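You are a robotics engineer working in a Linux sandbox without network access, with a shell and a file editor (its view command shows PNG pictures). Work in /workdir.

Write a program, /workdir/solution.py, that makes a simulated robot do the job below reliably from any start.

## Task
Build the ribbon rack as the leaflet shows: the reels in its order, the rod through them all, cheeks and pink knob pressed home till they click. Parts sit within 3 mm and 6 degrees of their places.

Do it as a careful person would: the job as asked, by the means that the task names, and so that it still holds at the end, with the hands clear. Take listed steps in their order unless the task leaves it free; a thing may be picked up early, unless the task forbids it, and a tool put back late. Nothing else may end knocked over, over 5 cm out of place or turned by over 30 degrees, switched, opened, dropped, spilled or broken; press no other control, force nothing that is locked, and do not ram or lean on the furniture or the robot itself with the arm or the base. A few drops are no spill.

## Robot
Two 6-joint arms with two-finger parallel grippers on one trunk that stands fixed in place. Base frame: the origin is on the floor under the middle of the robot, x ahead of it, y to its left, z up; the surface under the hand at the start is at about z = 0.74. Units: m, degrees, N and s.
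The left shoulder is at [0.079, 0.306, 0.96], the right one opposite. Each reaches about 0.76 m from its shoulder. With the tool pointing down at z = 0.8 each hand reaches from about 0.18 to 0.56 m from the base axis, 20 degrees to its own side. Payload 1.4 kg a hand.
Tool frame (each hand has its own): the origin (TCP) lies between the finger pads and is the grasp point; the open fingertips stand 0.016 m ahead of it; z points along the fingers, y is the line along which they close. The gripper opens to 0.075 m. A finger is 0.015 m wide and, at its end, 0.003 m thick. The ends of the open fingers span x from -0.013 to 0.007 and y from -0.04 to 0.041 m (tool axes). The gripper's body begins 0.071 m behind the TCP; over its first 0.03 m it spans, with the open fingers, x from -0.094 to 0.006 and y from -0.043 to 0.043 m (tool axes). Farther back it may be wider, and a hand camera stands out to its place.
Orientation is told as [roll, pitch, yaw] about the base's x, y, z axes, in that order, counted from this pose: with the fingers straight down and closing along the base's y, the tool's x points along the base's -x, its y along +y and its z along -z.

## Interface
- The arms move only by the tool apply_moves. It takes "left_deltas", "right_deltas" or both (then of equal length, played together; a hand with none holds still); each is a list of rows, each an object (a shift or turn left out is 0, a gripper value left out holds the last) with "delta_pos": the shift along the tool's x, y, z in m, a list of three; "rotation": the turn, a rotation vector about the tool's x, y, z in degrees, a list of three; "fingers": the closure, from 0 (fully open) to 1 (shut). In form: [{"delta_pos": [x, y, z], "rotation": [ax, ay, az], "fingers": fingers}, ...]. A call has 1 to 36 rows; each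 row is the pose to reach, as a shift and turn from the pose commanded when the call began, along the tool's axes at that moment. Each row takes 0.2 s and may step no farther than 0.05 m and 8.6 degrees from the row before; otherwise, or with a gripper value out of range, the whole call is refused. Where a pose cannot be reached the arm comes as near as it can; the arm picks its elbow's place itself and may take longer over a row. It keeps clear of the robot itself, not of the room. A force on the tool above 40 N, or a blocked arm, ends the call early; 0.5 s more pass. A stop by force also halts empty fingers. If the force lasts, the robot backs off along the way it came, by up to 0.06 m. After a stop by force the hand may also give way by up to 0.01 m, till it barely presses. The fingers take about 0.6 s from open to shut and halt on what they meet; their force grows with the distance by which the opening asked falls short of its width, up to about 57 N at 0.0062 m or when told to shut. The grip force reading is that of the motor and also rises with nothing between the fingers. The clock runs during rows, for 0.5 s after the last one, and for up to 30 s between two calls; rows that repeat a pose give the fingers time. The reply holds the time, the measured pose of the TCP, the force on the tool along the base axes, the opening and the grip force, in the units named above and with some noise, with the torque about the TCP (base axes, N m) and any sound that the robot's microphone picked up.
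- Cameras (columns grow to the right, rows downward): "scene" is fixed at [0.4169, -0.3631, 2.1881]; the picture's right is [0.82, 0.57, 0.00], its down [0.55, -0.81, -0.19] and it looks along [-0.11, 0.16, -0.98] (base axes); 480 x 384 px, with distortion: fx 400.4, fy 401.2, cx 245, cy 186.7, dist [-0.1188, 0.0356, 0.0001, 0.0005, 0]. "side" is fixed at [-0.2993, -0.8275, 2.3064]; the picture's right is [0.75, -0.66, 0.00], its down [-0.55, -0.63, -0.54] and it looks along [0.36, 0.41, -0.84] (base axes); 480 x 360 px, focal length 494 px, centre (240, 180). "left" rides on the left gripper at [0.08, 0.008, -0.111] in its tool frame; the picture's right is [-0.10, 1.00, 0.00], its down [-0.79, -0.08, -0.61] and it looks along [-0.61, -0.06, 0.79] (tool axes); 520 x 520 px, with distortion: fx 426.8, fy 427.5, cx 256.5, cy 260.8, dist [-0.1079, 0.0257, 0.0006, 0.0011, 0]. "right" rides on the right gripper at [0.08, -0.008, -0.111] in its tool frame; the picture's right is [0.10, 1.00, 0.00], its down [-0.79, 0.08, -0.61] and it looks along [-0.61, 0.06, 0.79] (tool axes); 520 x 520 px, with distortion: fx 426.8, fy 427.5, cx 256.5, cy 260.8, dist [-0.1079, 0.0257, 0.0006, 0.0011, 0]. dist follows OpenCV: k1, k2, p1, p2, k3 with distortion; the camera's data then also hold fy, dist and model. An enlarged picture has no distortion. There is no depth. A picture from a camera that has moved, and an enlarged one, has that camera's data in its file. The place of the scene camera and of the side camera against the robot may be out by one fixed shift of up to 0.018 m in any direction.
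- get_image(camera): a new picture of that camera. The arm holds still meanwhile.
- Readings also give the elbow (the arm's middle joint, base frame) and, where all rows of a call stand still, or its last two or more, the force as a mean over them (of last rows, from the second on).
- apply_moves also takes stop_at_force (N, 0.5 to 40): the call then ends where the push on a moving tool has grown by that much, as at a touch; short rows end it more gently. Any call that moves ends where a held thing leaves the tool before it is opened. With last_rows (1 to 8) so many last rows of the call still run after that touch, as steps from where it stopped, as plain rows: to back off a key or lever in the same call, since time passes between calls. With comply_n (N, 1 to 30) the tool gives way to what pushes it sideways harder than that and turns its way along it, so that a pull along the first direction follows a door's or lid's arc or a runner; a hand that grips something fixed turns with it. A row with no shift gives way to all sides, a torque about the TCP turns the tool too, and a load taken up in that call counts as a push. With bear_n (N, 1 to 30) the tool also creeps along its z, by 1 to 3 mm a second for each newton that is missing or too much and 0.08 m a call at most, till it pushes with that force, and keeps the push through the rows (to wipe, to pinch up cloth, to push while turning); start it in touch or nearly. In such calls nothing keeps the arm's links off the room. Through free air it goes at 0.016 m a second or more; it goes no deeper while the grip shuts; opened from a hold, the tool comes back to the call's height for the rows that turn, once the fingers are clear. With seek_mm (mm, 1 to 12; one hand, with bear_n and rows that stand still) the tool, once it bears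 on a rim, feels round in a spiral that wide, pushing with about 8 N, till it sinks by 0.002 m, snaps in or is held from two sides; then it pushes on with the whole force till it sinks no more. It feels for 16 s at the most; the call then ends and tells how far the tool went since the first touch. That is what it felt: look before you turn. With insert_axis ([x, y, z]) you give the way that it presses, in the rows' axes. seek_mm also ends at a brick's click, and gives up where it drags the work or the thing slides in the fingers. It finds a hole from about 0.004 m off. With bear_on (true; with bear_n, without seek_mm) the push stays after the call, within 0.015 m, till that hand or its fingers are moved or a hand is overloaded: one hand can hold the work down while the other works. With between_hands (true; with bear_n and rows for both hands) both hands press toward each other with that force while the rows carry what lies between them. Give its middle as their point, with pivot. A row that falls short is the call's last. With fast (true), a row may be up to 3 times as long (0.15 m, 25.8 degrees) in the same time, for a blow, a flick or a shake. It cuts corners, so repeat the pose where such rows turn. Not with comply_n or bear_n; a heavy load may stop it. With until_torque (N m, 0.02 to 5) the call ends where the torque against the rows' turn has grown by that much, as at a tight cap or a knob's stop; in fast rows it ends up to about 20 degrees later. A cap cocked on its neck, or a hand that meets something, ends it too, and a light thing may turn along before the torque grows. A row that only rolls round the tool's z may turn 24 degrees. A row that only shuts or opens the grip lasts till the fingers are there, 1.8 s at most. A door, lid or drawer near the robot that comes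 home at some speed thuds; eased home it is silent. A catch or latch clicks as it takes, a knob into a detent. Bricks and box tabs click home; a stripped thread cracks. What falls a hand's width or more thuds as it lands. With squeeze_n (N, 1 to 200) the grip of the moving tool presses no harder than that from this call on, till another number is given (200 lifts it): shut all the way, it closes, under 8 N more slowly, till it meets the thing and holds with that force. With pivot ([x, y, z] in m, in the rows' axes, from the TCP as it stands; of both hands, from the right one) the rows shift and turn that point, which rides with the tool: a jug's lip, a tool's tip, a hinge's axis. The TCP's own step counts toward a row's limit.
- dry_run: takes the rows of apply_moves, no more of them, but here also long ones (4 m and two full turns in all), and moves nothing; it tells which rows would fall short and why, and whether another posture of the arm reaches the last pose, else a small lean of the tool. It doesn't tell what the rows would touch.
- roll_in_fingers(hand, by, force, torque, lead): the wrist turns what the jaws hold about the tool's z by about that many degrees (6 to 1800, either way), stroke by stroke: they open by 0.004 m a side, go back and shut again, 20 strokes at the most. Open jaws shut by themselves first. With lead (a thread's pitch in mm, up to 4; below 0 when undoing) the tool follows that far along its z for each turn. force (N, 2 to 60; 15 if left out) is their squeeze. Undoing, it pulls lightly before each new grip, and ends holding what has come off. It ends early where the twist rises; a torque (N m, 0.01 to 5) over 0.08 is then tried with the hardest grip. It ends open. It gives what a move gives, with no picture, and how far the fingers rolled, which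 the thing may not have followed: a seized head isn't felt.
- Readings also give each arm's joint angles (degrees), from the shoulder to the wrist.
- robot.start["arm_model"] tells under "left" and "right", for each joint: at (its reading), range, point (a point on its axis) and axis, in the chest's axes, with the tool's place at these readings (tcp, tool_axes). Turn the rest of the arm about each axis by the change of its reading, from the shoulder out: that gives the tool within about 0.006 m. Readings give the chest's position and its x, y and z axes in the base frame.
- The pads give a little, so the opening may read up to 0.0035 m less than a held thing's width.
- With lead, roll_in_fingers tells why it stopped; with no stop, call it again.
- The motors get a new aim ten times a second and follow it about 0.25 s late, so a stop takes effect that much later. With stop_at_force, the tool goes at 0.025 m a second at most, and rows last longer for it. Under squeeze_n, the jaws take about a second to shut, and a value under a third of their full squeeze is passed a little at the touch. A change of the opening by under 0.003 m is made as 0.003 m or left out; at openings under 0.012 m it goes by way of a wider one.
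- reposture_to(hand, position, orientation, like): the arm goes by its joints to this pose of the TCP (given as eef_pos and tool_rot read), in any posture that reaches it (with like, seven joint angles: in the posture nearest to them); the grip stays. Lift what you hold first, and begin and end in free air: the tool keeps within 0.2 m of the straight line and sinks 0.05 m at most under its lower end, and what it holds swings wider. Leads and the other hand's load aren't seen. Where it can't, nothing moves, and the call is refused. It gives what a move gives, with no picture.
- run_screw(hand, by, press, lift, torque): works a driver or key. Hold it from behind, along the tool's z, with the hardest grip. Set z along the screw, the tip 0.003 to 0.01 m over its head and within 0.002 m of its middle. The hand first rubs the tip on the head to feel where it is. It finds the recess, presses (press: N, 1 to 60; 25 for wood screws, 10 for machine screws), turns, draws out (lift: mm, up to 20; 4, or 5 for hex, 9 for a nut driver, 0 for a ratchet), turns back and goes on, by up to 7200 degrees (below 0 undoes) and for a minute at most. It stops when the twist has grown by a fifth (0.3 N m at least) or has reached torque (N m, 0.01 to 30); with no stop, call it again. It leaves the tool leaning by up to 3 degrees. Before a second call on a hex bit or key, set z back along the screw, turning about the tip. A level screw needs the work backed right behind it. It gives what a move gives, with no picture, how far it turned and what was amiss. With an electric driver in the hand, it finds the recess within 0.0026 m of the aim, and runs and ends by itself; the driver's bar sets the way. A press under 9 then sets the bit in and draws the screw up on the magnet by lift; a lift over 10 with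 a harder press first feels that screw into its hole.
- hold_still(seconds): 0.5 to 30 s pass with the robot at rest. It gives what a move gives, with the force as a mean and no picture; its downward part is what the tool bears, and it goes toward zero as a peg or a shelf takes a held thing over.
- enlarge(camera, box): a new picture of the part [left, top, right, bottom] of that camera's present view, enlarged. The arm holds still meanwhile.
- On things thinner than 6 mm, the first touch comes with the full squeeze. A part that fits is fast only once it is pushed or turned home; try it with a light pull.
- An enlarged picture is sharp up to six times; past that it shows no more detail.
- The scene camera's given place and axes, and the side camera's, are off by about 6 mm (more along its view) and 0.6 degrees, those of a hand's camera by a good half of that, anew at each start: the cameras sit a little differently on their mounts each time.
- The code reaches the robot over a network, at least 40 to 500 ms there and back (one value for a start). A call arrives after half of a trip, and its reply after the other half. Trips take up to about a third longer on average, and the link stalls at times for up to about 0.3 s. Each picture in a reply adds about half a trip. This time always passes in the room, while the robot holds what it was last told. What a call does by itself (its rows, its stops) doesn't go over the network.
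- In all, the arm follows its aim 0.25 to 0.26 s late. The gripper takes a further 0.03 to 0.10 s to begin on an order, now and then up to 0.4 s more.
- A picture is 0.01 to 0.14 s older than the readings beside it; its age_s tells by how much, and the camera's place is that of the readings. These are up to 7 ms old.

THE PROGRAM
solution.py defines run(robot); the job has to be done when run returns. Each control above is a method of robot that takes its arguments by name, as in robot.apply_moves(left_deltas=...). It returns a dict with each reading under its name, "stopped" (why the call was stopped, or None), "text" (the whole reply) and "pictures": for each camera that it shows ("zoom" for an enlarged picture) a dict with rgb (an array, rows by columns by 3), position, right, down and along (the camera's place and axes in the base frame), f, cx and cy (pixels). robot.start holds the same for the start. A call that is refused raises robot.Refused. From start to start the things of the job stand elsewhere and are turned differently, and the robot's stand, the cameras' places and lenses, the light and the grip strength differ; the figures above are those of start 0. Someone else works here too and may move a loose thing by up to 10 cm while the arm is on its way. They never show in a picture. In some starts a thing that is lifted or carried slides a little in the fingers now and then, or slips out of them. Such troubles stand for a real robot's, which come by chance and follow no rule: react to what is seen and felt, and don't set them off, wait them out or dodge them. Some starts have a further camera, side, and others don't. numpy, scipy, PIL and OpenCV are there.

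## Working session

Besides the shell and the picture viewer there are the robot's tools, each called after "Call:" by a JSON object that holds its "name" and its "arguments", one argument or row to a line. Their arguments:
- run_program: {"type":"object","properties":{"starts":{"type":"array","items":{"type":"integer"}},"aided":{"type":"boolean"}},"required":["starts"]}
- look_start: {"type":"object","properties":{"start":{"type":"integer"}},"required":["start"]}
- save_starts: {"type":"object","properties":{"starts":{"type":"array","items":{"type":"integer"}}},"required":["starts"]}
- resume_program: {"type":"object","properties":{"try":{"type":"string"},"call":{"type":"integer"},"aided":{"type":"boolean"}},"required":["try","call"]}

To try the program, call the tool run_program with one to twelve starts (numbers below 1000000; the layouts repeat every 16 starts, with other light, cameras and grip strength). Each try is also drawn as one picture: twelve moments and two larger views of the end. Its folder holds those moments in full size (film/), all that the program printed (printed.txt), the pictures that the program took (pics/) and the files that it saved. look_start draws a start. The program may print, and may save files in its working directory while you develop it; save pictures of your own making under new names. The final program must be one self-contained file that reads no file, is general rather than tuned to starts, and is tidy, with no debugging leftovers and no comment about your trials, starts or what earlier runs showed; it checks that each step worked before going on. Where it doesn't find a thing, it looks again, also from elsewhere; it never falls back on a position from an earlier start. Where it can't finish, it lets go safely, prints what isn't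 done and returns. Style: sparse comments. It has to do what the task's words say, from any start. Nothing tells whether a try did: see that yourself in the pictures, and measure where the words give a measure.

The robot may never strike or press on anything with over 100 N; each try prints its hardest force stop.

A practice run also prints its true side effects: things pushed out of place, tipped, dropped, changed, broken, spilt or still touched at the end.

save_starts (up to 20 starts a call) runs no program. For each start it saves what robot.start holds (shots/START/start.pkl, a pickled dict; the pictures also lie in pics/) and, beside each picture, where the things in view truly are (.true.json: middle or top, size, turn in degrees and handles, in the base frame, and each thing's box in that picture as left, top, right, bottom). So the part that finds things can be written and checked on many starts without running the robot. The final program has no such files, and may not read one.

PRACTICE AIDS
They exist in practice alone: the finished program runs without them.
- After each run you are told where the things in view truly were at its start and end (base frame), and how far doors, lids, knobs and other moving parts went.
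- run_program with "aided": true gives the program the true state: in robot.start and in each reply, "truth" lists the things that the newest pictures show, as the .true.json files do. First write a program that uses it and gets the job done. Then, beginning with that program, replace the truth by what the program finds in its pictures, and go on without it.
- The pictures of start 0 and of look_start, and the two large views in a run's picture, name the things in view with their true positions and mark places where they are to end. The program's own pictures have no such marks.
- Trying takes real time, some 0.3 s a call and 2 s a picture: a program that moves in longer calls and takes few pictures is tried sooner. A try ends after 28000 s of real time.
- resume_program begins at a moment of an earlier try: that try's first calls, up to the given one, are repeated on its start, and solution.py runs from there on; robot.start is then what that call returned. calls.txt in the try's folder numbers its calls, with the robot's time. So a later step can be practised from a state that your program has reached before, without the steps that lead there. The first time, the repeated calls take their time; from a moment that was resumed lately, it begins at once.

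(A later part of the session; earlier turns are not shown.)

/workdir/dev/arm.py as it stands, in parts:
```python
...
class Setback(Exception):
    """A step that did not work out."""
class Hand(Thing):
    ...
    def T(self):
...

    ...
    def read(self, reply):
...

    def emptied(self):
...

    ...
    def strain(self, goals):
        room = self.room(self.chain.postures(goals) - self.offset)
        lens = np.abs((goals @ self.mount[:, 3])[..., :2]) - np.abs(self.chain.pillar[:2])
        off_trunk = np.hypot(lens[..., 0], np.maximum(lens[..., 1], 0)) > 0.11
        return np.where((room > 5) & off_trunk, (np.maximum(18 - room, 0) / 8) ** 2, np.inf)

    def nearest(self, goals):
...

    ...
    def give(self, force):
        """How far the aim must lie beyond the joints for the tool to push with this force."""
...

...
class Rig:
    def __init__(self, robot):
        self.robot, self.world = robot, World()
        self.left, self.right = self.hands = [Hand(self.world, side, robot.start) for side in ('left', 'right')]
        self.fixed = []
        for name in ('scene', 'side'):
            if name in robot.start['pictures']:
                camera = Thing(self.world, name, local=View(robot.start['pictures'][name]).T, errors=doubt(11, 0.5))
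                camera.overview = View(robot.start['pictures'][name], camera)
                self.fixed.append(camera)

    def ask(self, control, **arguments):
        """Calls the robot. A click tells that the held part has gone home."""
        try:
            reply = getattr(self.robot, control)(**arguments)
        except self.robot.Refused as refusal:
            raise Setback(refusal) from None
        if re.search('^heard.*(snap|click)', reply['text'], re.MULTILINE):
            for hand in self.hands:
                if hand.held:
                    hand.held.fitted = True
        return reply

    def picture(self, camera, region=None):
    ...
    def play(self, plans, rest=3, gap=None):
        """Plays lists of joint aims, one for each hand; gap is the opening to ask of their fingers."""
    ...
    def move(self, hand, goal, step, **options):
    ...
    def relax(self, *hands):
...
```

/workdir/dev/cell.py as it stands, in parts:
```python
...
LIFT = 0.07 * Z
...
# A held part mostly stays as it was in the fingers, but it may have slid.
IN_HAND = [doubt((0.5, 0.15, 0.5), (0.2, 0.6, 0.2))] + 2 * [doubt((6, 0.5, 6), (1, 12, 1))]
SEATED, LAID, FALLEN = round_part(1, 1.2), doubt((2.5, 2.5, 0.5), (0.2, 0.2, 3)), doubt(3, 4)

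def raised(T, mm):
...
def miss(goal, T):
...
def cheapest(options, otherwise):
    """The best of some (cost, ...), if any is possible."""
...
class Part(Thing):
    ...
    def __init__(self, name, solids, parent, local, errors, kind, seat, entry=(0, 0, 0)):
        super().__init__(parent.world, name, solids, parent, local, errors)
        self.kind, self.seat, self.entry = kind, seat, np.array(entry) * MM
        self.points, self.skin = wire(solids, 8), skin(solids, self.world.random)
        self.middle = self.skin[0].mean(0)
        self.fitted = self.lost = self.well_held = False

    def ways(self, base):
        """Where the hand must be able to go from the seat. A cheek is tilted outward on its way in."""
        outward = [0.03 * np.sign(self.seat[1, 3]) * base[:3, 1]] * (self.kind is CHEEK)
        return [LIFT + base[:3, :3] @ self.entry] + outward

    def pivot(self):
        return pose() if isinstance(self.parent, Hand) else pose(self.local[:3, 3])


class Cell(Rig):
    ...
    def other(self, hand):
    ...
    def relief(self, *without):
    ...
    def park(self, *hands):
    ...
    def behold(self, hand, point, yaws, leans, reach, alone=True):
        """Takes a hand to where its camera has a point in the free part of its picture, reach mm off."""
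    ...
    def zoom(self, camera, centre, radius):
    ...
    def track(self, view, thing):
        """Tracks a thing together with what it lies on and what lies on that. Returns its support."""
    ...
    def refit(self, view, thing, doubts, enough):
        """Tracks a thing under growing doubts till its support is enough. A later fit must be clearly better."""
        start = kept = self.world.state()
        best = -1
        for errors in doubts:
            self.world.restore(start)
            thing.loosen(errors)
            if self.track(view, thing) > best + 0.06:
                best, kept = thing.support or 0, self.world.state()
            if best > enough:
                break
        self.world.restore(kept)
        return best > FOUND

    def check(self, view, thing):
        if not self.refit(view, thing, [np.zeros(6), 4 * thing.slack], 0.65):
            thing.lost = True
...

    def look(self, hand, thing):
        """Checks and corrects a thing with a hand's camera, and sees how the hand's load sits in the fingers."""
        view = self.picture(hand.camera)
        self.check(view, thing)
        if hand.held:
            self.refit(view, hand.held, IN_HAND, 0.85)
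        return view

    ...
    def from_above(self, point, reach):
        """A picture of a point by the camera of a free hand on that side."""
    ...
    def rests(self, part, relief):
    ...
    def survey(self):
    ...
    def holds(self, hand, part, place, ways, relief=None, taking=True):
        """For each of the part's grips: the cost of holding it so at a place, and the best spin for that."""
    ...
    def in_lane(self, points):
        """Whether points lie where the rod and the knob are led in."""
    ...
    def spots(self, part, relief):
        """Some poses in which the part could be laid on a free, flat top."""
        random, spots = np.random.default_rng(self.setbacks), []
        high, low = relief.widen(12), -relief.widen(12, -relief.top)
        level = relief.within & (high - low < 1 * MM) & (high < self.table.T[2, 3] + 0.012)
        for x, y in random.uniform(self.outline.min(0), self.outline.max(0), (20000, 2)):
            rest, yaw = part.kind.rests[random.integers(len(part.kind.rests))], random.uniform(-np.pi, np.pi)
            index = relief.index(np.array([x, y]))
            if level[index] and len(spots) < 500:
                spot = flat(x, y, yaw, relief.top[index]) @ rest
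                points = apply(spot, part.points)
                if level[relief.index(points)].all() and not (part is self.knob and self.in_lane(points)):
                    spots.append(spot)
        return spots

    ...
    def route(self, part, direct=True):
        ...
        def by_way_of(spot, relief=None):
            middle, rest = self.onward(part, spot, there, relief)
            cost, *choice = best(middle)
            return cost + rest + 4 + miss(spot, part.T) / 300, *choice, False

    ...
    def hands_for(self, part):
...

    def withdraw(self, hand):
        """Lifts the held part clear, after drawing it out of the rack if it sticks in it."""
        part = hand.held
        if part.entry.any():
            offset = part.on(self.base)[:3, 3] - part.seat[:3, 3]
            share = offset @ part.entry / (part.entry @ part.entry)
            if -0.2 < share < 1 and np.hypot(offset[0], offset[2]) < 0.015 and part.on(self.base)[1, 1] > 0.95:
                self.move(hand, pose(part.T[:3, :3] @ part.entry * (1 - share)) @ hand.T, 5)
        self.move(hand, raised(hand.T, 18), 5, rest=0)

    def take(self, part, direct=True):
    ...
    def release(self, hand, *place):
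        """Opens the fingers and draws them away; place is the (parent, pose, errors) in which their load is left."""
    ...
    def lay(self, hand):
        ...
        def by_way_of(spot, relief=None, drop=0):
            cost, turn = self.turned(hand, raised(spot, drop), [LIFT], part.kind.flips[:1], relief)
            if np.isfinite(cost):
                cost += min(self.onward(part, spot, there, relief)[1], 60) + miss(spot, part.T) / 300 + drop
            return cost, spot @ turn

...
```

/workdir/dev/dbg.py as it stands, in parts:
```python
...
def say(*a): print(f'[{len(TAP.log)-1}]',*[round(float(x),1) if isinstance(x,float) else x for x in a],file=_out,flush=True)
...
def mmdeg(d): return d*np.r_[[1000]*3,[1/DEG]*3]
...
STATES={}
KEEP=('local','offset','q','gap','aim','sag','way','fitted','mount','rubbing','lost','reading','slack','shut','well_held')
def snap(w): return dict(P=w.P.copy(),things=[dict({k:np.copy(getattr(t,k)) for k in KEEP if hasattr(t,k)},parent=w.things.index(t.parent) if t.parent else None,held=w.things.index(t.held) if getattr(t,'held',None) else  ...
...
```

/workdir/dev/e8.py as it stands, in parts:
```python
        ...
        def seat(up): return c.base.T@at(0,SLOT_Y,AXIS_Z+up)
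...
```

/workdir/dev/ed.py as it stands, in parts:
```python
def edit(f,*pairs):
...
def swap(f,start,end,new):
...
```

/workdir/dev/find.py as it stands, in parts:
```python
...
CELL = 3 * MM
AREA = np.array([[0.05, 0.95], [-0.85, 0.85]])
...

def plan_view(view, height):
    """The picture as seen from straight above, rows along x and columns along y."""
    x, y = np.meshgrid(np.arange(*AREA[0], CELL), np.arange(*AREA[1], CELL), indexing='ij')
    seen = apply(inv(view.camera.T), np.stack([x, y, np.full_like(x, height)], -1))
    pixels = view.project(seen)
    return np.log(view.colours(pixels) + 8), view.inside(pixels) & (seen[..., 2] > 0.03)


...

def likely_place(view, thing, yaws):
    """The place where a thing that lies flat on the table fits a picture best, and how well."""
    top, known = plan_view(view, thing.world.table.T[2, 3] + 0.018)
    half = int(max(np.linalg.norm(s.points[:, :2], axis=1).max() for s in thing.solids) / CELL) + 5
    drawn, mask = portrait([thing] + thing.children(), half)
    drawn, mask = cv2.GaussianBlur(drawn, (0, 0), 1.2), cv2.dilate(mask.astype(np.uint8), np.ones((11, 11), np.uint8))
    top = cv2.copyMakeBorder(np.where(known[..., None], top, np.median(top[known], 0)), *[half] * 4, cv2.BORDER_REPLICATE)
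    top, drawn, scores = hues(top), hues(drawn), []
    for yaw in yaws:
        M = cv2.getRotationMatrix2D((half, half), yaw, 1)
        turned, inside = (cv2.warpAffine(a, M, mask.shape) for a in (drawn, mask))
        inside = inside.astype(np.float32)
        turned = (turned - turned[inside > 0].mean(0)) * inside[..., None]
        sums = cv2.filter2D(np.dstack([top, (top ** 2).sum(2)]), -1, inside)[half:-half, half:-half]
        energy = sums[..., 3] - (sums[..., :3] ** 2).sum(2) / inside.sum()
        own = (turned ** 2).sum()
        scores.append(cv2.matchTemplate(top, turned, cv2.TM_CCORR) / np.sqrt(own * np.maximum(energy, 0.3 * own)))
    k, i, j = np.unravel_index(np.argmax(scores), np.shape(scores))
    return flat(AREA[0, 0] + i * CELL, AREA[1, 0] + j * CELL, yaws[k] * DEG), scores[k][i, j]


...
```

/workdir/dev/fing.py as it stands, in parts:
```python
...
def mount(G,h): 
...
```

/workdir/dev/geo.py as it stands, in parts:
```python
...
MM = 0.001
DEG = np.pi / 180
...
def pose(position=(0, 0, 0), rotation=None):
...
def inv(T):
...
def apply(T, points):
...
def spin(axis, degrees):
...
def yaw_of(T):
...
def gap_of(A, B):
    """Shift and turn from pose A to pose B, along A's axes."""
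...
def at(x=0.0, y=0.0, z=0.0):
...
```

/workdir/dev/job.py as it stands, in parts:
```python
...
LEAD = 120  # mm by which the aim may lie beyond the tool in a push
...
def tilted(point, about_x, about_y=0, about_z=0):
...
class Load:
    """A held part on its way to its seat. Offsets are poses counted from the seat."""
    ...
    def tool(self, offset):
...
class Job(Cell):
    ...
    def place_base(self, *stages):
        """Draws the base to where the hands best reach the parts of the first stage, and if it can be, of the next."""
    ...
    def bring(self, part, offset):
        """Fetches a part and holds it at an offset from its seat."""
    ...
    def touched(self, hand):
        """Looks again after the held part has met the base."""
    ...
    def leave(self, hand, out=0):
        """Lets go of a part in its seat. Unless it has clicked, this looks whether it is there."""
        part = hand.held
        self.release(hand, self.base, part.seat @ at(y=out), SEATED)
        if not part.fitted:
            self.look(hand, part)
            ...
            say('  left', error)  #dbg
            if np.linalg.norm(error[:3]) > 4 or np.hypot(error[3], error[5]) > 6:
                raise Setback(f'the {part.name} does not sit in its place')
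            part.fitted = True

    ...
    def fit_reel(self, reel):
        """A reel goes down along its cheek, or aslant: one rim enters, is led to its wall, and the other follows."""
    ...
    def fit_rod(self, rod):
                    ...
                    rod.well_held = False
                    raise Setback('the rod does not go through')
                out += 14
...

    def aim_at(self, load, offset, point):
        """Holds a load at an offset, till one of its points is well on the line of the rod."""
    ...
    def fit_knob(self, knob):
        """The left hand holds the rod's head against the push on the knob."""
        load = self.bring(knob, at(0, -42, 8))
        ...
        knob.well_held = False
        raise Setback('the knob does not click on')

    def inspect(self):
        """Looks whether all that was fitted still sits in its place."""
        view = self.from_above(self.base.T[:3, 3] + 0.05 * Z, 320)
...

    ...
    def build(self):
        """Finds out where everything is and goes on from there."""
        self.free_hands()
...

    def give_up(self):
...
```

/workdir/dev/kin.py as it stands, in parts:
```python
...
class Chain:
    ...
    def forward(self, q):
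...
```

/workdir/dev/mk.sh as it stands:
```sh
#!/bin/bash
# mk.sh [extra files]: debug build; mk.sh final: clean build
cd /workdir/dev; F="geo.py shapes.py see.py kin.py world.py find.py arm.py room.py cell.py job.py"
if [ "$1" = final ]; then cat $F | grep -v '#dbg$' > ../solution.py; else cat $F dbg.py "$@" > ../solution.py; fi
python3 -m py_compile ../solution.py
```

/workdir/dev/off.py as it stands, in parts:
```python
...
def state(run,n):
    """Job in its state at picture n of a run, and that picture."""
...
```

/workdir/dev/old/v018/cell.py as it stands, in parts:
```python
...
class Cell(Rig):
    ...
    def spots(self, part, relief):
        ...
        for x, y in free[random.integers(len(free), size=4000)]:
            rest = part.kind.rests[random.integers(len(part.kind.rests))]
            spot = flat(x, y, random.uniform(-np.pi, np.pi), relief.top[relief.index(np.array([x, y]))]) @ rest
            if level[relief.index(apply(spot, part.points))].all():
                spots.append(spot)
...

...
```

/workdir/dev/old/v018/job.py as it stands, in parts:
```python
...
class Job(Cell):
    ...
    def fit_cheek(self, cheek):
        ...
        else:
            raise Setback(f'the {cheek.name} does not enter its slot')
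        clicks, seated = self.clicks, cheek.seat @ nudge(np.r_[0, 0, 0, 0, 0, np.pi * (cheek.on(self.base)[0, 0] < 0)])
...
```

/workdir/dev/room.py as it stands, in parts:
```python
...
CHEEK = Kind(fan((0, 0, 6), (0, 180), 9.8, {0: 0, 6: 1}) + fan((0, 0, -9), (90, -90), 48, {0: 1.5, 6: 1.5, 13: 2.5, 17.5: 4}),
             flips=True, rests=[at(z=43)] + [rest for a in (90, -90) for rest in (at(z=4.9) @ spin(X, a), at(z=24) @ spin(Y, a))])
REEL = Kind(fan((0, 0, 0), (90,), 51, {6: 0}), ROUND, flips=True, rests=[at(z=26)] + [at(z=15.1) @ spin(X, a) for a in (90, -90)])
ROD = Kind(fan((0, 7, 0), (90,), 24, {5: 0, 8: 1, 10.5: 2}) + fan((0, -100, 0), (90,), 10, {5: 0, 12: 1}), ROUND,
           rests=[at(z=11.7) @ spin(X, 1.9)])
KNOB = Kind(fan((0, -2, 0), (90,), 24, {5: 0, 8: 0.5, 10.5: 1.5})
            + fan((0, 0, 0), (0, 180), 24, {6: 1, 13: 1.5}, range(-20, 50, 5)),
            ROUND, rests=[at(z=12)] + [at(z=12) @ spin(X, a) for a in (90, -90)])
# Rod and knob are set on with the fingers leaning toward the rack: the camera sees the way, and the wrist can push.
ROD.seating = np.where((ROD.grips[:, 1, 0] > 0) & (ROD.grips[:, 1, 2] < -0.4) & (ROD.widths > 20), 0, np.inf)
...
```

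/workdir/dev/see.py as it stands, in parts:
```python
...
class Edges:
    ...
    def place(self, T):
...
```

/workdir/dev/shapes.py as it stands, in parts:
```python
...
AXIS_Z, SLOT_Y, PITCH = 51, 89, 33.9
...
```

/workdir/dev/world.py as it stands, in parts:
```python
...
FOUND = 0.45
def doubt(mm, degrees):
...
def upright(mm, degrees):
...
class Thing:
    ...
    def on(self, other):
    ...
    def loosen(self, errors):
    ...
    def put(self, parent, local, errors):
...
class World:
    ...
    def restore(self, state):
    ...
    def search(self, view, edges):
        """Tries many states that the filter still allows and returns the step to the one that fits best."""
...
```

View /tmp/m.png

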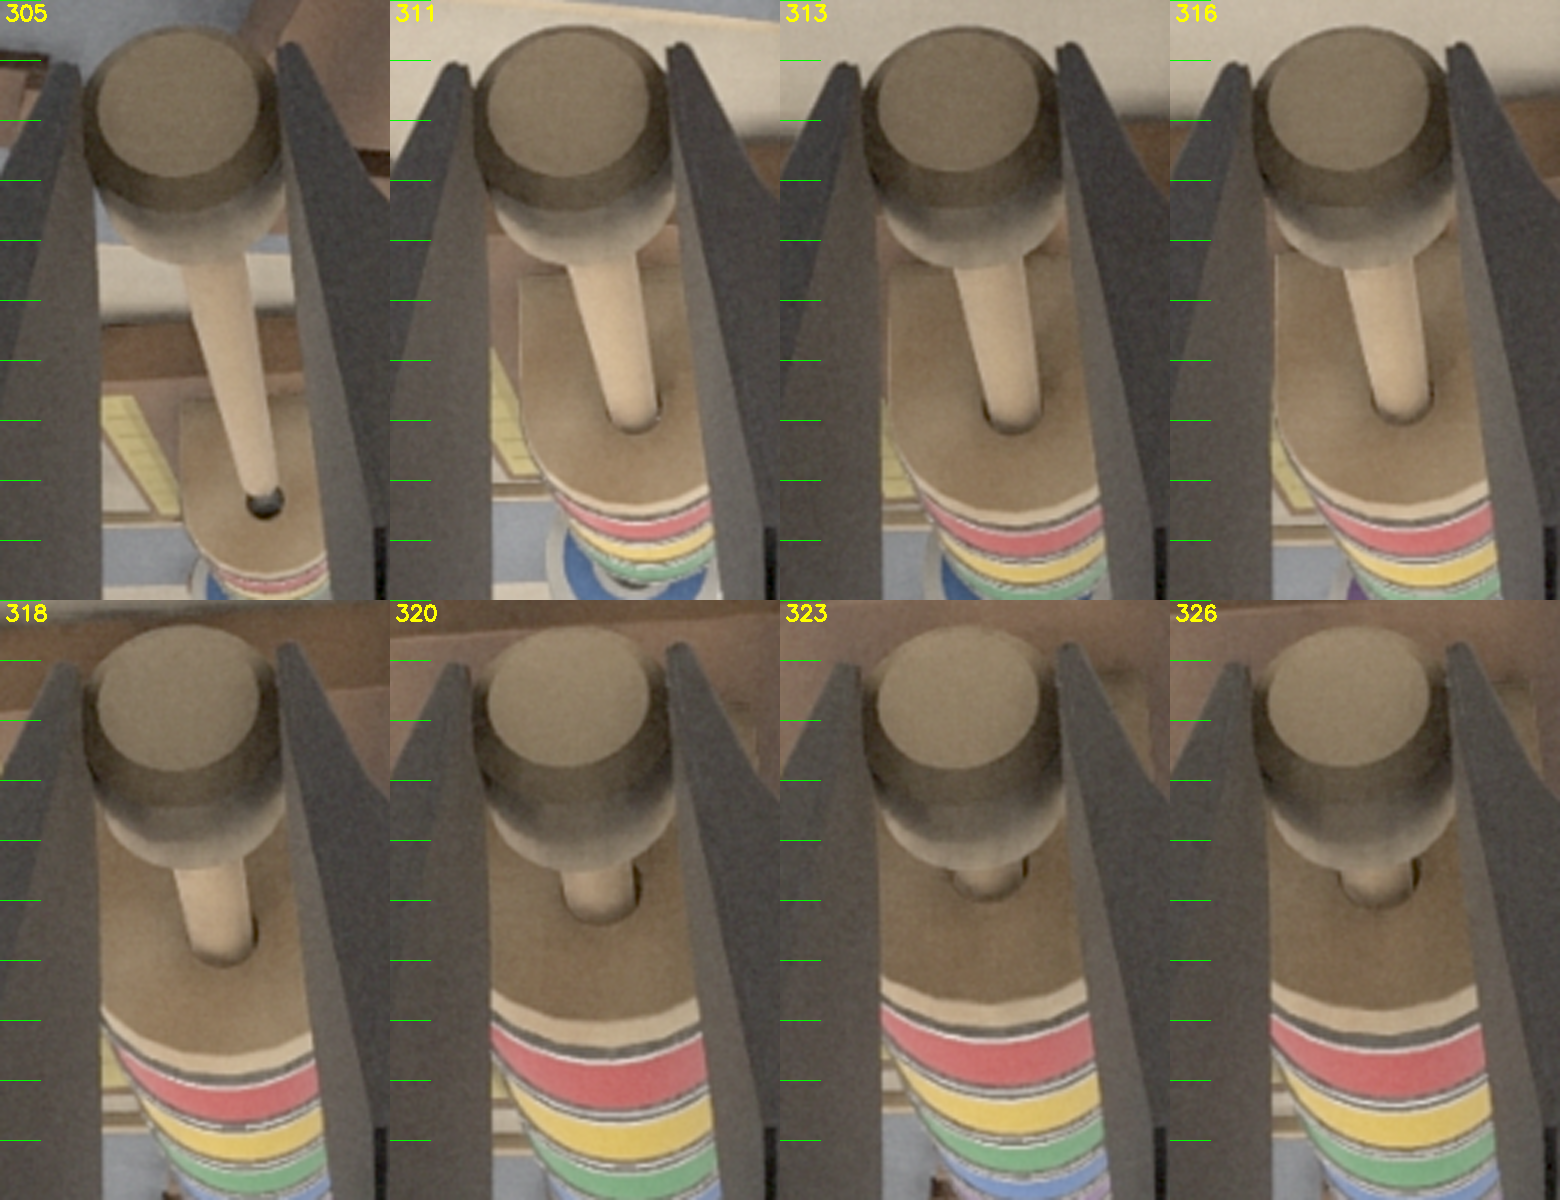

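```bash
cd /workdir/dev; cat ed.py; cat > /tmp/p.py <<'EOF'
from ed import *
# ---- arm
edit('arm.py',
("""        lens = np.abs((goals @ self.mount[:, 3])[..., :2]) - np.abs(self.chain.pillar[:2])
        off_trunk = np.hypot(lens[..., 0], np.maximum(lens[..., 1], 0)) > 0.11
""",
"""        ahead, aside, above = np.moveaxis(np.abs((goals @ self.mount[:, 3])[..., :3]) - np.abs(self.chain.pillar), -1, 0)
        off_trunk = np.hypot(ahead, np.maximum(aside, 0)) > np.where(above > -0.03, 0.11, 0.135)
"""),
("""        self.fixed = []
""","""        self.fixed, self.clicking = [], None
"""),
('''        """Calls the robot. A click tells that the held part has gone home."""''',
 '''        """Calls the robot. A snap tells that the part being pressed has gone home, a pop that it has come out again."""'''),
("""        if re.search('^heard.*(snap|click)', reply['text'], re.MULTILINE):
            for hand in self.hands:
                if hand.held:
                    hand.held.fitted = True
""","""        sounds = re.findall('snap|click|pop', ' '.join(re.findall('^heard.*', reply['text'], re.MULTILINE)))
        if sounds and self.clicking:
            self.clicking.clicked, self.clicking.fitted = True, sounds[-1] != 'pop'
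"""))
# ---- room
edit('room.py',
("""# Rod and knob are set on""","""CHEEK.seating = np.where(CHEEK.widths > 20, 12, 0)
# Rod and knob are set on"""))
# ---- find
edit('find.py',
('''def likely_place(view, thing, yaws):
    """The place where a thing that lies flat on the table fits a picture best, and how well."""''',
'''def likely_place(view, thing, yaws):
    """The place where a thing that lies flat on the table fits a picture best, and how well. Near its last place is likelier."""'''),
("""    k, i, j = np.unravel_index(np.argmax(scores), np.shape(scores))
""","""    far = np.minimum(np.linalg.norm(ground(0) - thing.T[:3, 3] * [1, 1, 0], axis=-1), 0.6)
    k, i, j = np.unravel_index(np.argmax(scores - 0.5 * far), np.shape(scores))
"""),
('''def plan_view(view, height):
    """The picture as seen from straight above, rows along x and columns along y."""
    x, y = np.meshgrid(np.arange(*AREA[0], CELL), np.arange(*AREA[1], CELL), indexing='ij')
    seen = apply(inv(view.camera.T), np.stack([x, y, np.full_like(x, height)], -1))
''','''def ground(height):
    x, y = np.meshgrid(np.arange(*AREA[0], CELL), np.arange(*AREA[1], CELL), indexing='ij')
    return np.stack([x, y, np.full_like(x, height)], -1)


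def plan_view(view, height):
    """The picture as seen from straight above, rows along x and columns along y."""
    seen = apply(inv(view.camera.T), ground(height))
'''))
# ---- cell
edit('cell.py',
("""IN_HAND = [doubt((0.5, 0.15, 0.5), (0.2, 0.6, 0.2))] + 2 * [doubt((6, 0.5, 6), (1, 12, 1))]
""","""IN_HAND = [doubt((0.5, 0.15, 0.5), (0.2, 0.8, 0.2)), doubt((5, 0.5, 5), (1, 10, 1))] + 2 * [doubt((11, 0.5, 11), (1, 14, 1))]
"""),
("""        self.fitted = self.lost = self.well_held = False
""","""        self.fitted = self.clicked = self.lost = self.well_held = False
        self.presses = 0
"""),
('''        """Where the hand must be able to go from the seat. A cheek is tilted outward on its way in."""
        outward = [0.03 * np.sign(self.seat[1, 3]) * base[:3, 1]] * (self.kind is CHEEK)
        return [LIFT + base[:3, :3] @ self.entry] + outward
''','''        """Where the hand must be able to go from the seat. A cheek is tilted outward and back on its way in."""
        tilts = [0.03 * np.sign(self.seat[1, 3]) * base[:3, 1], -0.04 * base[:3, 0]] * (self.kind is CHEEK)
        return [LIFT + base[:3, :3] @ self.entry] + tilts
'''),
('''A later fit must be clearly better."""
        start = kept = self.world.state()
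        best = -1
        for errors in doubts:
            self.world.restore(start)
            thing.loosen(errors)
            if self.track(view, thing) > best + 0.06:
                best, kept = thing.support or 0, self.world.state()
            if best > enough:
                break
        self.world.restore(kept)
        return best > FOUND

    def check(self, view, thing):
        if not''','''A far fit must be clearly better."""
        start, was, fits = self.world.state(), thing.local, []
        for errors in doubts:
            self.world.restore(start)
            thing.loosen(errors)
            support = self.track(view, thing)
            far = min(np.linalg.norm(gap_of(was, thing.local) / doubt(100, 70)), 0.22)
            fits.append((support - (0.05 + far) * bool(fits), self.world.state()))
            if support > enough:
                break
        self.world.restore(max(fits, key=lambda fit: fit[0])[1])
        return (thing.support or 0) > FOUND

    def check(self, view, thing):
        if thing is self.rod and thing.fitted:
            thing = self.base  # little shows of the seated rod
        if not'''),
("""    def look(self, hand, thing):""","""    def look(self, hand, thing, doubts=IN_HAND):"""),
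("""            self.refit(view, hand.held, IN_HAND, 0.85)
        return view""","""            self.refit(view, hand.held, doubts, 0.85)
        return view"""),
("""            rest, yaw = part.kind.rests[random.integers(len(part.kind.rests))], random.uniform(-np.pi, np.pi)
""","""            rest = part.kind.rests[random.integers(len(part.kind.rests))]
            yaw = random.uniform(-np.pi, np.pi) * random.choice((1, 0.3))
"""),
("""            return cost + rest + 4 + miss(spot, part.T) / 300, *choice, False""",
 """            return cost + rest + 4 + part.haul(spot), *choice, False"""),
("""60) + miss(spot, part.T) / 300 + drop""","""60) + part.haul(spot) + drop"""),
('''    def pivot(self):
        return pose() if''','''    def haul(self, spot):
        """The cost of carrying the part to a spot. Swinging a long part round takes it over the table's edge."""
        size = np.ptp(self.points[:, 1])
        return miss(spot, self.T) / 300 + 25 * size * np.linalg.norm(spot[:3, 1] - self.T[:3, 1]) ** 2

    def pivot(self):
        return pose() if'''),
("""    def withdraw(self, hand):""",'''    def regrip(self, part):
        """Takes hold of a part where it sits in the rack."""
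        options = []
        for hand in self.hands_for(part):
            costs, spins = self.holds(hand, part, part.T, [LIFT], self.relief(part))
            costs += part.kind.costs + part.kind.seating
            k = costs.argmin()
            options.append((costs[k], hand, part.kind.holds[spins[k], k], part.kind.widths[k]))
        _, hand, hold, width = cheapest(options, f'the {part.name} is out of reach')
        self.hold(hand, part, hold, width, alone=part is not self.rod)
        return hand

    def withdraw(self, hand):"""))
# ---- job
edit('job.py',
("LEAD = 120  # mm","LEAD = 115  # mm"),
("""    def touched(self, hand):""","""    def touched(self, hand, doubts=IN_HAND):"""),
("""        hand.loosen(np.full(6, 0.2 * DEG))
        self.look(hand, self.base)

    def leave""","""        hand.loosen(np.full(6, 0.2 * DEG))
        self.look(hand, self.base, doubts)

    def leave"""))
swap('job.py','    def leave(','    def fit_reel(','''    def leave(self, hand):
        """Lets go of a part in its seat and makes sure that it is there."""
        part = hand.held
        if part is self.rod:
            part.fitted = True
            return self.release(hand, self.base, at(y=part.on(self.base)[1, 3] / MM, z=AXIS_Z), SEATED)
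        self.release(hand, self.base, part.seat, SEATED)
        if not part.fitted:
            self.look(hand, part)
            error = gap_of(part.seat, part.local) / doubt(1, 1)
            say('  left', error)  #dbg
            if np.linalg.norm(error[:3]) > 4 or np.hypot(error[3], error[5]) > 6:
                part.put(self.table, part.on(self.table), FALLEN)
                raise Setback(f'the {part.name} does not sit in its place')
            part.fitted = part.kind is REEL or part.presses > 2 and np.linalg.norm(error[:3]) < 1.5

    def press(self, part, pushes):
        """Pushes with growing force, given for each hand as a direction, and rocks the tool till the part clicks."""
        aims = {hand: hand.aim for hand in pushes}
        part.presses += 1
        for force in (8, 11, 14, 17, 20, 23):
            if part.clicked:
                break
            plans = {}
            for hand, direction in pushes.items():
                lead = aims[hand] + hand.give(force * direction) - hand.q
                lead *= min(1, LEAD / miss(hand.chain.forward(hand.q + lead), hand.chain.forward(hand.q)))
                rocks = [hand.nearest(hand.T @ spin(axis, 2)) - hand.nearest(hand.T) for axis in (X, Y, -X, -Y)] * (force > 14)
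                plans[hand] = [*np.linspace(hand.aim, hand.q + lead, 4)[1:], *(hand.q + lead + rock for rock in rocks), hand.q + lead]
            self.play(plans, rest=2)
            say('  press', force, *[(hand.aim - hand.q) / DEG for hand in pushes])  #dbg
        self.relax(*pushes)

    def enter_cheek(self, cheek):
        """The tenon goes in by one corner, is drawn against two walls of the slot and then set upright."""
        out = np.sign(cheek.seat[1, 3])
        load = self.bring(cheek, at(0, 5 * out, 52))
        hand, watcher = load.hand, self.other(load.hand)
        # Drawn the way in which a push makes the soft arm sink, the corner stays in the slot.
        rise = hand.rise() @ self.base.T[:3, :3]
        side, dip = -np.sign(rise[0]), max(0, -2.5 * out * rise[1])

        def corner(x, y, z, pitch=12, roll=6):
            return at(side * x, out * y, 12 + z) @ tilted((13 * side, 4.9 * out, -43), -out * roll, side * pitch)

        hover = corner(-8, 5, 14)
        legs = [[(corner(-8, 5, 4), (0, 0, 0)), (corner(-8, 5, -2.5), (0, 0, 0)), (corner(-8, -3, -3.5 - dip), (0, -2.5, 0))],
                [(corner(-5, 0, -6), (1, 0, -0.5)), (corner(2, 2, -8, 12, 4), (3.5, 0.7, -1))],
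                [(corner(1, 1, -9, 6, 2), (2, 0.5, -4)), (pose(), (0, 0, -3.5))]]
        self.move(hand, load.tool(corner(-8, 5, 40)), 8)
        yaws = yaw_of(self.base.T) / DEG - watcher.sign * np.array([75, 60, 45])
        self.track(self.behold(watcher, cheek.T[:3, 3] - 0.05 * Z, yaws, (40, 30, 50), 430, alone=False), self.base)
        self.look(hand, self.base)
        for _ in range(7):
            self.move(hand, load.tool(hover), 6)
            self.look(hand, self.base)
            view = self.zoom(watcher.camera, cheek.T[:3, 3] - 0.025 * Z, 70)
            self.track(view, self.base)
            self.refit(view, cheek, IN_HAND, 0.85)
            say('  hover', load.error(hover))  #dbg
            if np.abs(load.error(hover)).max() < 6:
                for stages in legs:
                    self.lead(load, [(offset, np.multiply(push, (side, out, 1))) for offset, push in stages], 1.5)
                self.relax(hand)
                self.touched(hand)
                say('  fed', load.error())  #dbg
                if cheek.clicked or load.error()[2] < 7:
                    return hand
            self.move(hand, raised(hand.T, 40 - load.error()[2]), 5, rest=0)
        cheek.well_held = False
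        raise Setback(f'the {cheek.name} does not enter its slot')

    def fit_cheek(self, cheek):
        self.clicking, cheek.clicked = cheek, False
        hand = self.regrip(cheek) if cheek.parent is self.base else self.enter_cheek(cheek)
        self.press(cheek, {hand: -Z})
        self.leave(hand)

''')
swap('job.py','    def fit_rod(','    def aim_at(','''    def fit_rod(self, rod):
        if not any(hand.held for hand in self.hands):
            self.inspect()
            if self.in_lane(apply(self.knob.T, self.knob.points)):
                self.take(self.knob, direct=False)
        load = self.bring(rod, at(0, 232, 12))
        hand, out, misses = load.hand, 222, 0
        while out > 8:
            if misses > 9:
                rod.well_held = False
                raise Setback('the rod does not go through')
            if out > 200:
                self.aim_at(load, at(0, 219, 0), (0, -216.5, 0))
            goal = next(stop for stop in (180, 145, 110, 75, 42, 0) if stop < out - 10 or not stop)
            # A tip that sticks is tried all round. Once it is in the far cheek, the rod only needs pushing.
            dip, swing = [(0, 0), (-1, 0), (0, 1), (0, -1), (1, 0)][misses % 5 * (out > 23)]
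            before = self.base.T  #dbg
            slant = tilted((0, -15.5, 0), dip, 0, swing)
            self.lead(load, [(slant @ at(y=(out + goal) / 2), (0, -0.5, 0)), (slant @ at(y=goal), (0, -0.5 if out > 23 else -2, 0))], 4)
            self.base.loosen(doubt((0, 5, 0), 0))
            self.touched(hand, IN_HAND[:1])
            out = load.error()[1]
            say('  fed', goal, load.error(), 'base', mmdeg(gap_of(before, self.base.T))[[0, 1, 5]])  #dbg
            misses += out > goal + 8
            if out > max(goal + 10, 23):
                out += 14
                self.move(hand, load.tool(at(y=out)), 4)
                self.look(hand, self.base, IN_HAND[:1])
        self.leave(hand)

''')
swap('job.py','    def fit_knob(','    def give_up(','''    def fit_knob(self, knob):
        """The left hand holds the rod's head against the push on the knob."""
        load = self.bring(knob, at(0, -42, 8))
        rod = Load(self.base, self.regrip(self.rod), pose())
        self.lead(rod, [(at(y=-1), (0, -1.5, 0))], 2)
        self.touched(self.left, IN_HAND[:1])
        say('  rod', rod.error())  #dbg
        self.clicking, knob.clicked = knob, False
        for _ in range(6):
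            self.aim_at(load, at(y=-26), (0, 12, 0))
            self.lead(load, [(at(y=1), (0, 1.5, 0))], 2.5)
            self.base.loosen(upright(3, 1))
            self.track(self.picture(self.right.camera), self.base)
            say('  fed', load.error(), rod.error())  #dbg
            if load.error()[1] - rod.error()[1] > -11:
                self.press(knob, {self.left: -self.base.T[:3, 1], self.right: self.base.T[:3, 1]})
            if knob.clicked:
                self.leave(self.left)
                return self.leave(self.right)
            self.relax(*self.hands)
        knob.well_held = False
        raise Setback('the knob does not click on')

    def inspect(self):
        """Looks whether all that was fitted still sits in its place."""
        view = self.from_above(self.base.T[:3, 3] + 0.05 * Z, 320)
        self.check(view, self.base)
        say('inspect', *[(part.support or 0) * 10 for part in self.parts if part.fitted])  #dbg
        for part in self.reels + [self.knob]:
            if part.fitted and (part.support or 0) < FOUND:
                self.check(view, part)

    def free_hands(self):
        """Lets go of what is in its seat, gone or not a part, and lifts anything else clear."""
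        for hand in self.hands:
            if hand.emptied():
                hand.held.lost, hand.held.fitted = True, False
                self.release(hand, self.table, hand.held.on(self.table), FALLEN)
            elif hand.held and (hand.held.fitted or miss(hand.held.on(self.base), hand.held.seat) < 8):
                self.leave(hand)
            elif hand.shut and not hand.held:
                self.release(hand)
        for hand in self.hands:
            if hand.held:
                self.relax(hand)
                self.withdraw(hand)

    def build(self):
        """Finds out where everything is and goes on from there."""
        self.free_hands()
        self.survey()
        steps = {CHEEK: self.fit_cheek, REEL: self.fit_reel, ROD: self.fit_rod, KNOB: self.fit_knob}
        stages = self.cheeks, self.parts[2:]
        for k, parts in enumerate(stages):
            if not all(part.fitted for part in parts) and not any(hand.held for hand in self.hands):
                self.place_base(*stages[k:])
            for part in parts:
                if not part.fitted:
                    steps[part.kind](part)
                if not part.fitted:
                    raise Setback(f'the {part.name} has not clicked home')
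        self.inspect()
        self.park(*self.hands)

''')
edit('dbg.py',("'shut','well_held')","'shut','well_held','clicked','presses')"))
EOF
PYTHONPATH=. python3 /tmp/p.py && ./mk.sh && { (OMP_NUM_THREADS=1 python3 off.py 0 1 2 3 4 5 6 7 > /tmp/o1.txt 2>&1 &) ; OMP_NUM_THREADS=1 python3 off.py 8 9 10 11 12 13 14 15 > /tmp/o2.txt 2>&1; sleep 8; cat /tmp/o1.txt /tmp/o2.txt | sed 's/ \+/ /g;s/^\[0\] //' | grep -v -e reel -e 'left cheek'; }
```

```text
def edit(f,*pairs):
    s=open(f).read()
    for a,b in pairs:
        assert s.count(a)==1,(f,a,s.count(a))
        s=s.replace(a,b)
    open(f,'w').write(s)
def swap(f,start,end,new):
    s=open(f).read();a=s.index(start);b=s.index(end,a+1) if end else len(s)
    open(f,'w').write(s[:a]+new+s[b:])  File "/tmp/p.py", line 314
    ''')
    ^
SyntaxError: unterminated triple-quoted string literal (detected at line 315)
```

```bash
cd /workdir/dev; python3 - <<'EOF'
s=open('/tmp/p.py').read()
s=s.replace('''        return hand

    def withdraw(self, hand):"""))''',"""        return hand

    def withdraw(self, hand):'''))""")
s=s.replace('''    def pivot(self):
        return pose() if\'\'\'),''','''    def pivot(self):
        return pose() if\'\'\'),''')
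open('/tmp/p.py','w').write(s)
EOF
cat > all.sh <<'EOF'
#!/bin/bash
cd /workdir/dev; export OMP_NUM_THREADS=1
python3 off.py 0 1 2 3 4 5 6 7 > /tmp/o1.txt 2>&1 & python3 off.py 8 9 10 11 12 13 14 15 > /tmp/o2.txt 2>&1; wait
cat /tmp/o1.txt /tmp/o2.txt | sed 's/ \+/ /g;s/^\[0\] //' | grep -v -e reel -e 'left cheek'
EOF
chmod +x all.sh; PYTHONPATH=. python3 /tmp/p.py && ./mk.sh && ./all.sh
```

```text
== start 0
station 242 12.7 21.1 -> 0.4 inf 16.8 [ 454. -146.] 0 [379. -71.] -30
route right cheek 0.4 0.4 left yaw -12 lean 25 slope 0 9.8 True
station 150 inf 0.0 -> 16.9 0.0 0.0 [379. -71.] -30 [454. -96.] 18
route rod 4.2 4.2 left yaw -102 lean 25 slope -10 24 True
route knob inf 13.6 left yaw -12 lean 15 slope 0 24 False
12.1 14.4
== start 1
station 198 0.0 inf -> 0.0 inf 25.0 [439. 73.] -20 [439. 73.] -20
route right cheek 0.0 0.0 left yaw -10 lean 15 slope 0 9.8 True
station 198 inf 0.0 -> 25.2 0.0 0.0 [439. 73.] -20 [364. 23.] 18
route rod inf 14.0 left yaw 80 lean -0 slope 0 24 False
route knob inf 13.7 left yaw -10 lean 15 slope 0 24 False
9.8 18.9
== start 2
station 164 3.7 63.1 -> 1.8 33.3 33.3 [564. 40.] -4 [439. 15.] 6
route right cheek 1.6 1.6 left yaw 6 lean 40 slope 0 9.8 True
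station 90 33.3 0.0 -> 33.3 0.0 0.0 [439. 15.] 6 [439. 15.] 6
route rod 4.7 4.7 left yaw -84 lean 25 slope -10 24 True
route knob inf 16.1 left yaw 6 lean 15 slope 0 24 False
6.0 7.5
== start 3
station 191 1.0 inf -> 1.0 inf 18.3 [509. 20.] -22 [509. 20.] -22
route right cheek 0.7 0.7 left yaw 7 lean 30 slope 0 9.8 True
station 191 inf 0.0 -> 18.7 0.0 0.0 [509. 20.] -22 [434. -5.] 18
route rod 4.0 4.0 left yaw -83 lean 25 slope -10 24 True
route knob inf 13.7 left yaw 7 lean 15 slope 0 24 False
9.5 13.1
== start 4
station 276 0.3 17.6 -> 0.3 17.6 15.7 [385. 3.] -4 [385. 3.] -4
route right cheek 0.3 0.3 left yaw 17 lean 25 slope 0 9.8 True
station 276 17.6 0.0 -> 17.6 0.0 0.0 [385. 3.] -4 [385. 3.] -4
route rod 6.0 6.0 left yaw -73 lean 25 slope -10 24 True
route knob inf 13.2 left yaw 17 lean 15 slope 0 24 False
12.4 17.6
== start 5
station 200 12.1 15.0 -> 0.8 12.9 12.8 [470. -57.] -1 [370. -32.] -5
route right cheek 0.8 0.8 left yaw 11 lean 30 slope 0 9.8 True
station 137 12.9 0.0 -> 12.9 0.0 0.0 [370. -32.] -5 [370. -32.] -5
route rod 1.5 1.5 left yaw -79 lean 25 slope 0 24 True
route knob inf 13.2 left yaw 11 lean 15 slope 0 24 False
10.3 9.9
== start 6
station 187 12.0 29.9 -> 0.4 24.6 24.5 [473. 3.] 11 [348. 3.] 6
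route right cheek 0.3 0.3 left yaw -4 lean 25 slope 0 9.8 True
station 125 24.6 0.0 -> 24.6 0.0 0.0 [348. 3.] 6 [348. 3.] 6
route rod inf 14.5 left yaw 86 lean -0 slope 0 24 False
route knob inf 13.6 left yaw -4 lean 15 slope 0 24 False
8.6 19.7
== start 7
station 168 13.9 20.8 -> 1.9 inf 17.0 [ 518. -138.] 6 [ 418. -113.] -30
route right cheek 1.6 1.6 left yaw 5 lean 40 slope 0 9.8 True
station 143 inf 0.0 -> 17.3 0.0 0.0 [ 418. -113.] -30 [ 443. -113.] 18
route rod 1.2 1.2 left yaw -85 lean 25 slope 0 24 True
route knob inf 14.3 left yaw 5 lean 15 slope 0 24 False
8.1 10.8
== start 8
station 107 12.2 17.1 -> 1.3 14.4 14.3 [484. -51.] -2 [384. -26.] 0
route right cheek 1.3 1.3 left yaw 6 lean 35 slope 0 9.8 True
station 42 14.4 0.0 -> 14.4 0.0 0.0 [384. -26.] 0 [384. -26.] 0
route rod 1.2 1.2 left yaw -84 lean 25 slope 0 24 True
route knob inf 13.1 left yaw 6 lean 10 slope 0 24 False
8.6 13.0
== start 9
station 137 12.2 19.9 -> 1.2 inf 13.7 [ 421. -127.] -12 [ 396. -102.] -30
route right cheek 1.1 1.1 left yaw -2 lean 35 slope 0 9.8 True
station 125 inf 0.0 -> 13.8 0.0 0.0 [ 396. -102.] -30 [ 446. -102.] 18
route rod 1.2 1.2 left yaw -92 lean 25 slope 0 24 True
route knob inf 13.8 left yaw -2 lean 15 slope 0 24 False
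7.0 13.7
== start 10
station 174 3.5 39.0 -> 3.5 39.0 25.5 [514. -39.] -14 [514. -39.] -14
route right cheek 3.0 3.0 left yaw -4 lean 45 slope 0 9.8 True
station 174 39.0 0.0 -> 25.8 0.0 0.0 [514. -39.] -14 [439. -64.] 18
route rod inf 15.0 left yaw 86 lean -5 slope 0 24 False
route knob inf 14.1 left yaw -4 lean 15 slope 0 24 False
8.6 17.0
== start 11
station 147 2.9 24.9 -> 0.3 14.1 14.0 [514. 24.] 2 [364. -1.] 0
route right cheek 0.3 0.3 left yaw 18 lean 25 slope 0 9.8 True
station 43 14.1 0.0 -> 14.1 0.0 0.0 [364. -1.] 0 [364. -1.] 0
route rod 1.5 1.5 left yaw -72 lean 25 slope 0 24 True
route knob inf 13.6 left yaw 18 lean 10 slope 0 24 False
7.7 10.0
== start 12
station 128 0.4 30.2 -> 0.4 30.2 24.7 [420. 16.] -6 [420. 16.] -6
route right cheek 0.4 0.4 left yaw -5 lean 25 slope 0 9.8 True
station 128 30.2 0.0 -> 24.7 0.0 0.0 [420. 16.] -6 [370. -9.] 18
route rod inf 14.5 left yaw -95 lean 10 slope 0 10 False
route knob inf 13.6 left yaw -5 lean 15 slope 0 24 False
6.9 16.7
== start 13
station 213 0.2 30.9 -> 0.2 30.9 24.8 [418. 56.] 3 [418. 56.] 3
route right cheek 0.2 0.2 left yaw 13 lean 25 slope 0 9.8 True
station 213 30.9 0.0 -> 24.8 0.0 0.0 [418. 56.] 3 [343. 6.] 6
route rod inf 14.3 left yaw 103 lean -0 slope 0 24 False
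route knob inf 13.9 left yaw 13 lean 10 slope 0 24 False
10.9 18.2
== start 14
station 206 2.2 23.5 -> 2.2 23.5 15.5 [470. 22.] 6 [470. 22.] 6
route right cheek 2.2 2.2 left yaw 8 lean 45 slope 0 9.8 True
station 206 23.5 0.0 -> 15.5 0.0 0.0 [470. 22.] 6 [395. -28.] 18
route rod 4.1 4.1 left yaw -82 lean 25 slope -10 24 True
route knob inf 13.7 left yaw 8 lean 15 slope 0 24 False
9.9 12.4
== start 15
station 153 3.1 34.1 -> 3.1 34.1 25.0 [490. -62.] -18 [490. -62.] -18
route right cheek 2.6 2.6 left yaw -11 lean 45 slope 0 9.8 True
station 153 34.1 0.0 -> 25.2 0.0 0.0 [490. -62.] -18 [440. -62.] 18
route rod inf 14.8 left yaw -101 lean 15 slope 0 10 False
route knob inf 13.8 left yaw -11 lean 15 slope 0 24 False
7.3 22.5
```

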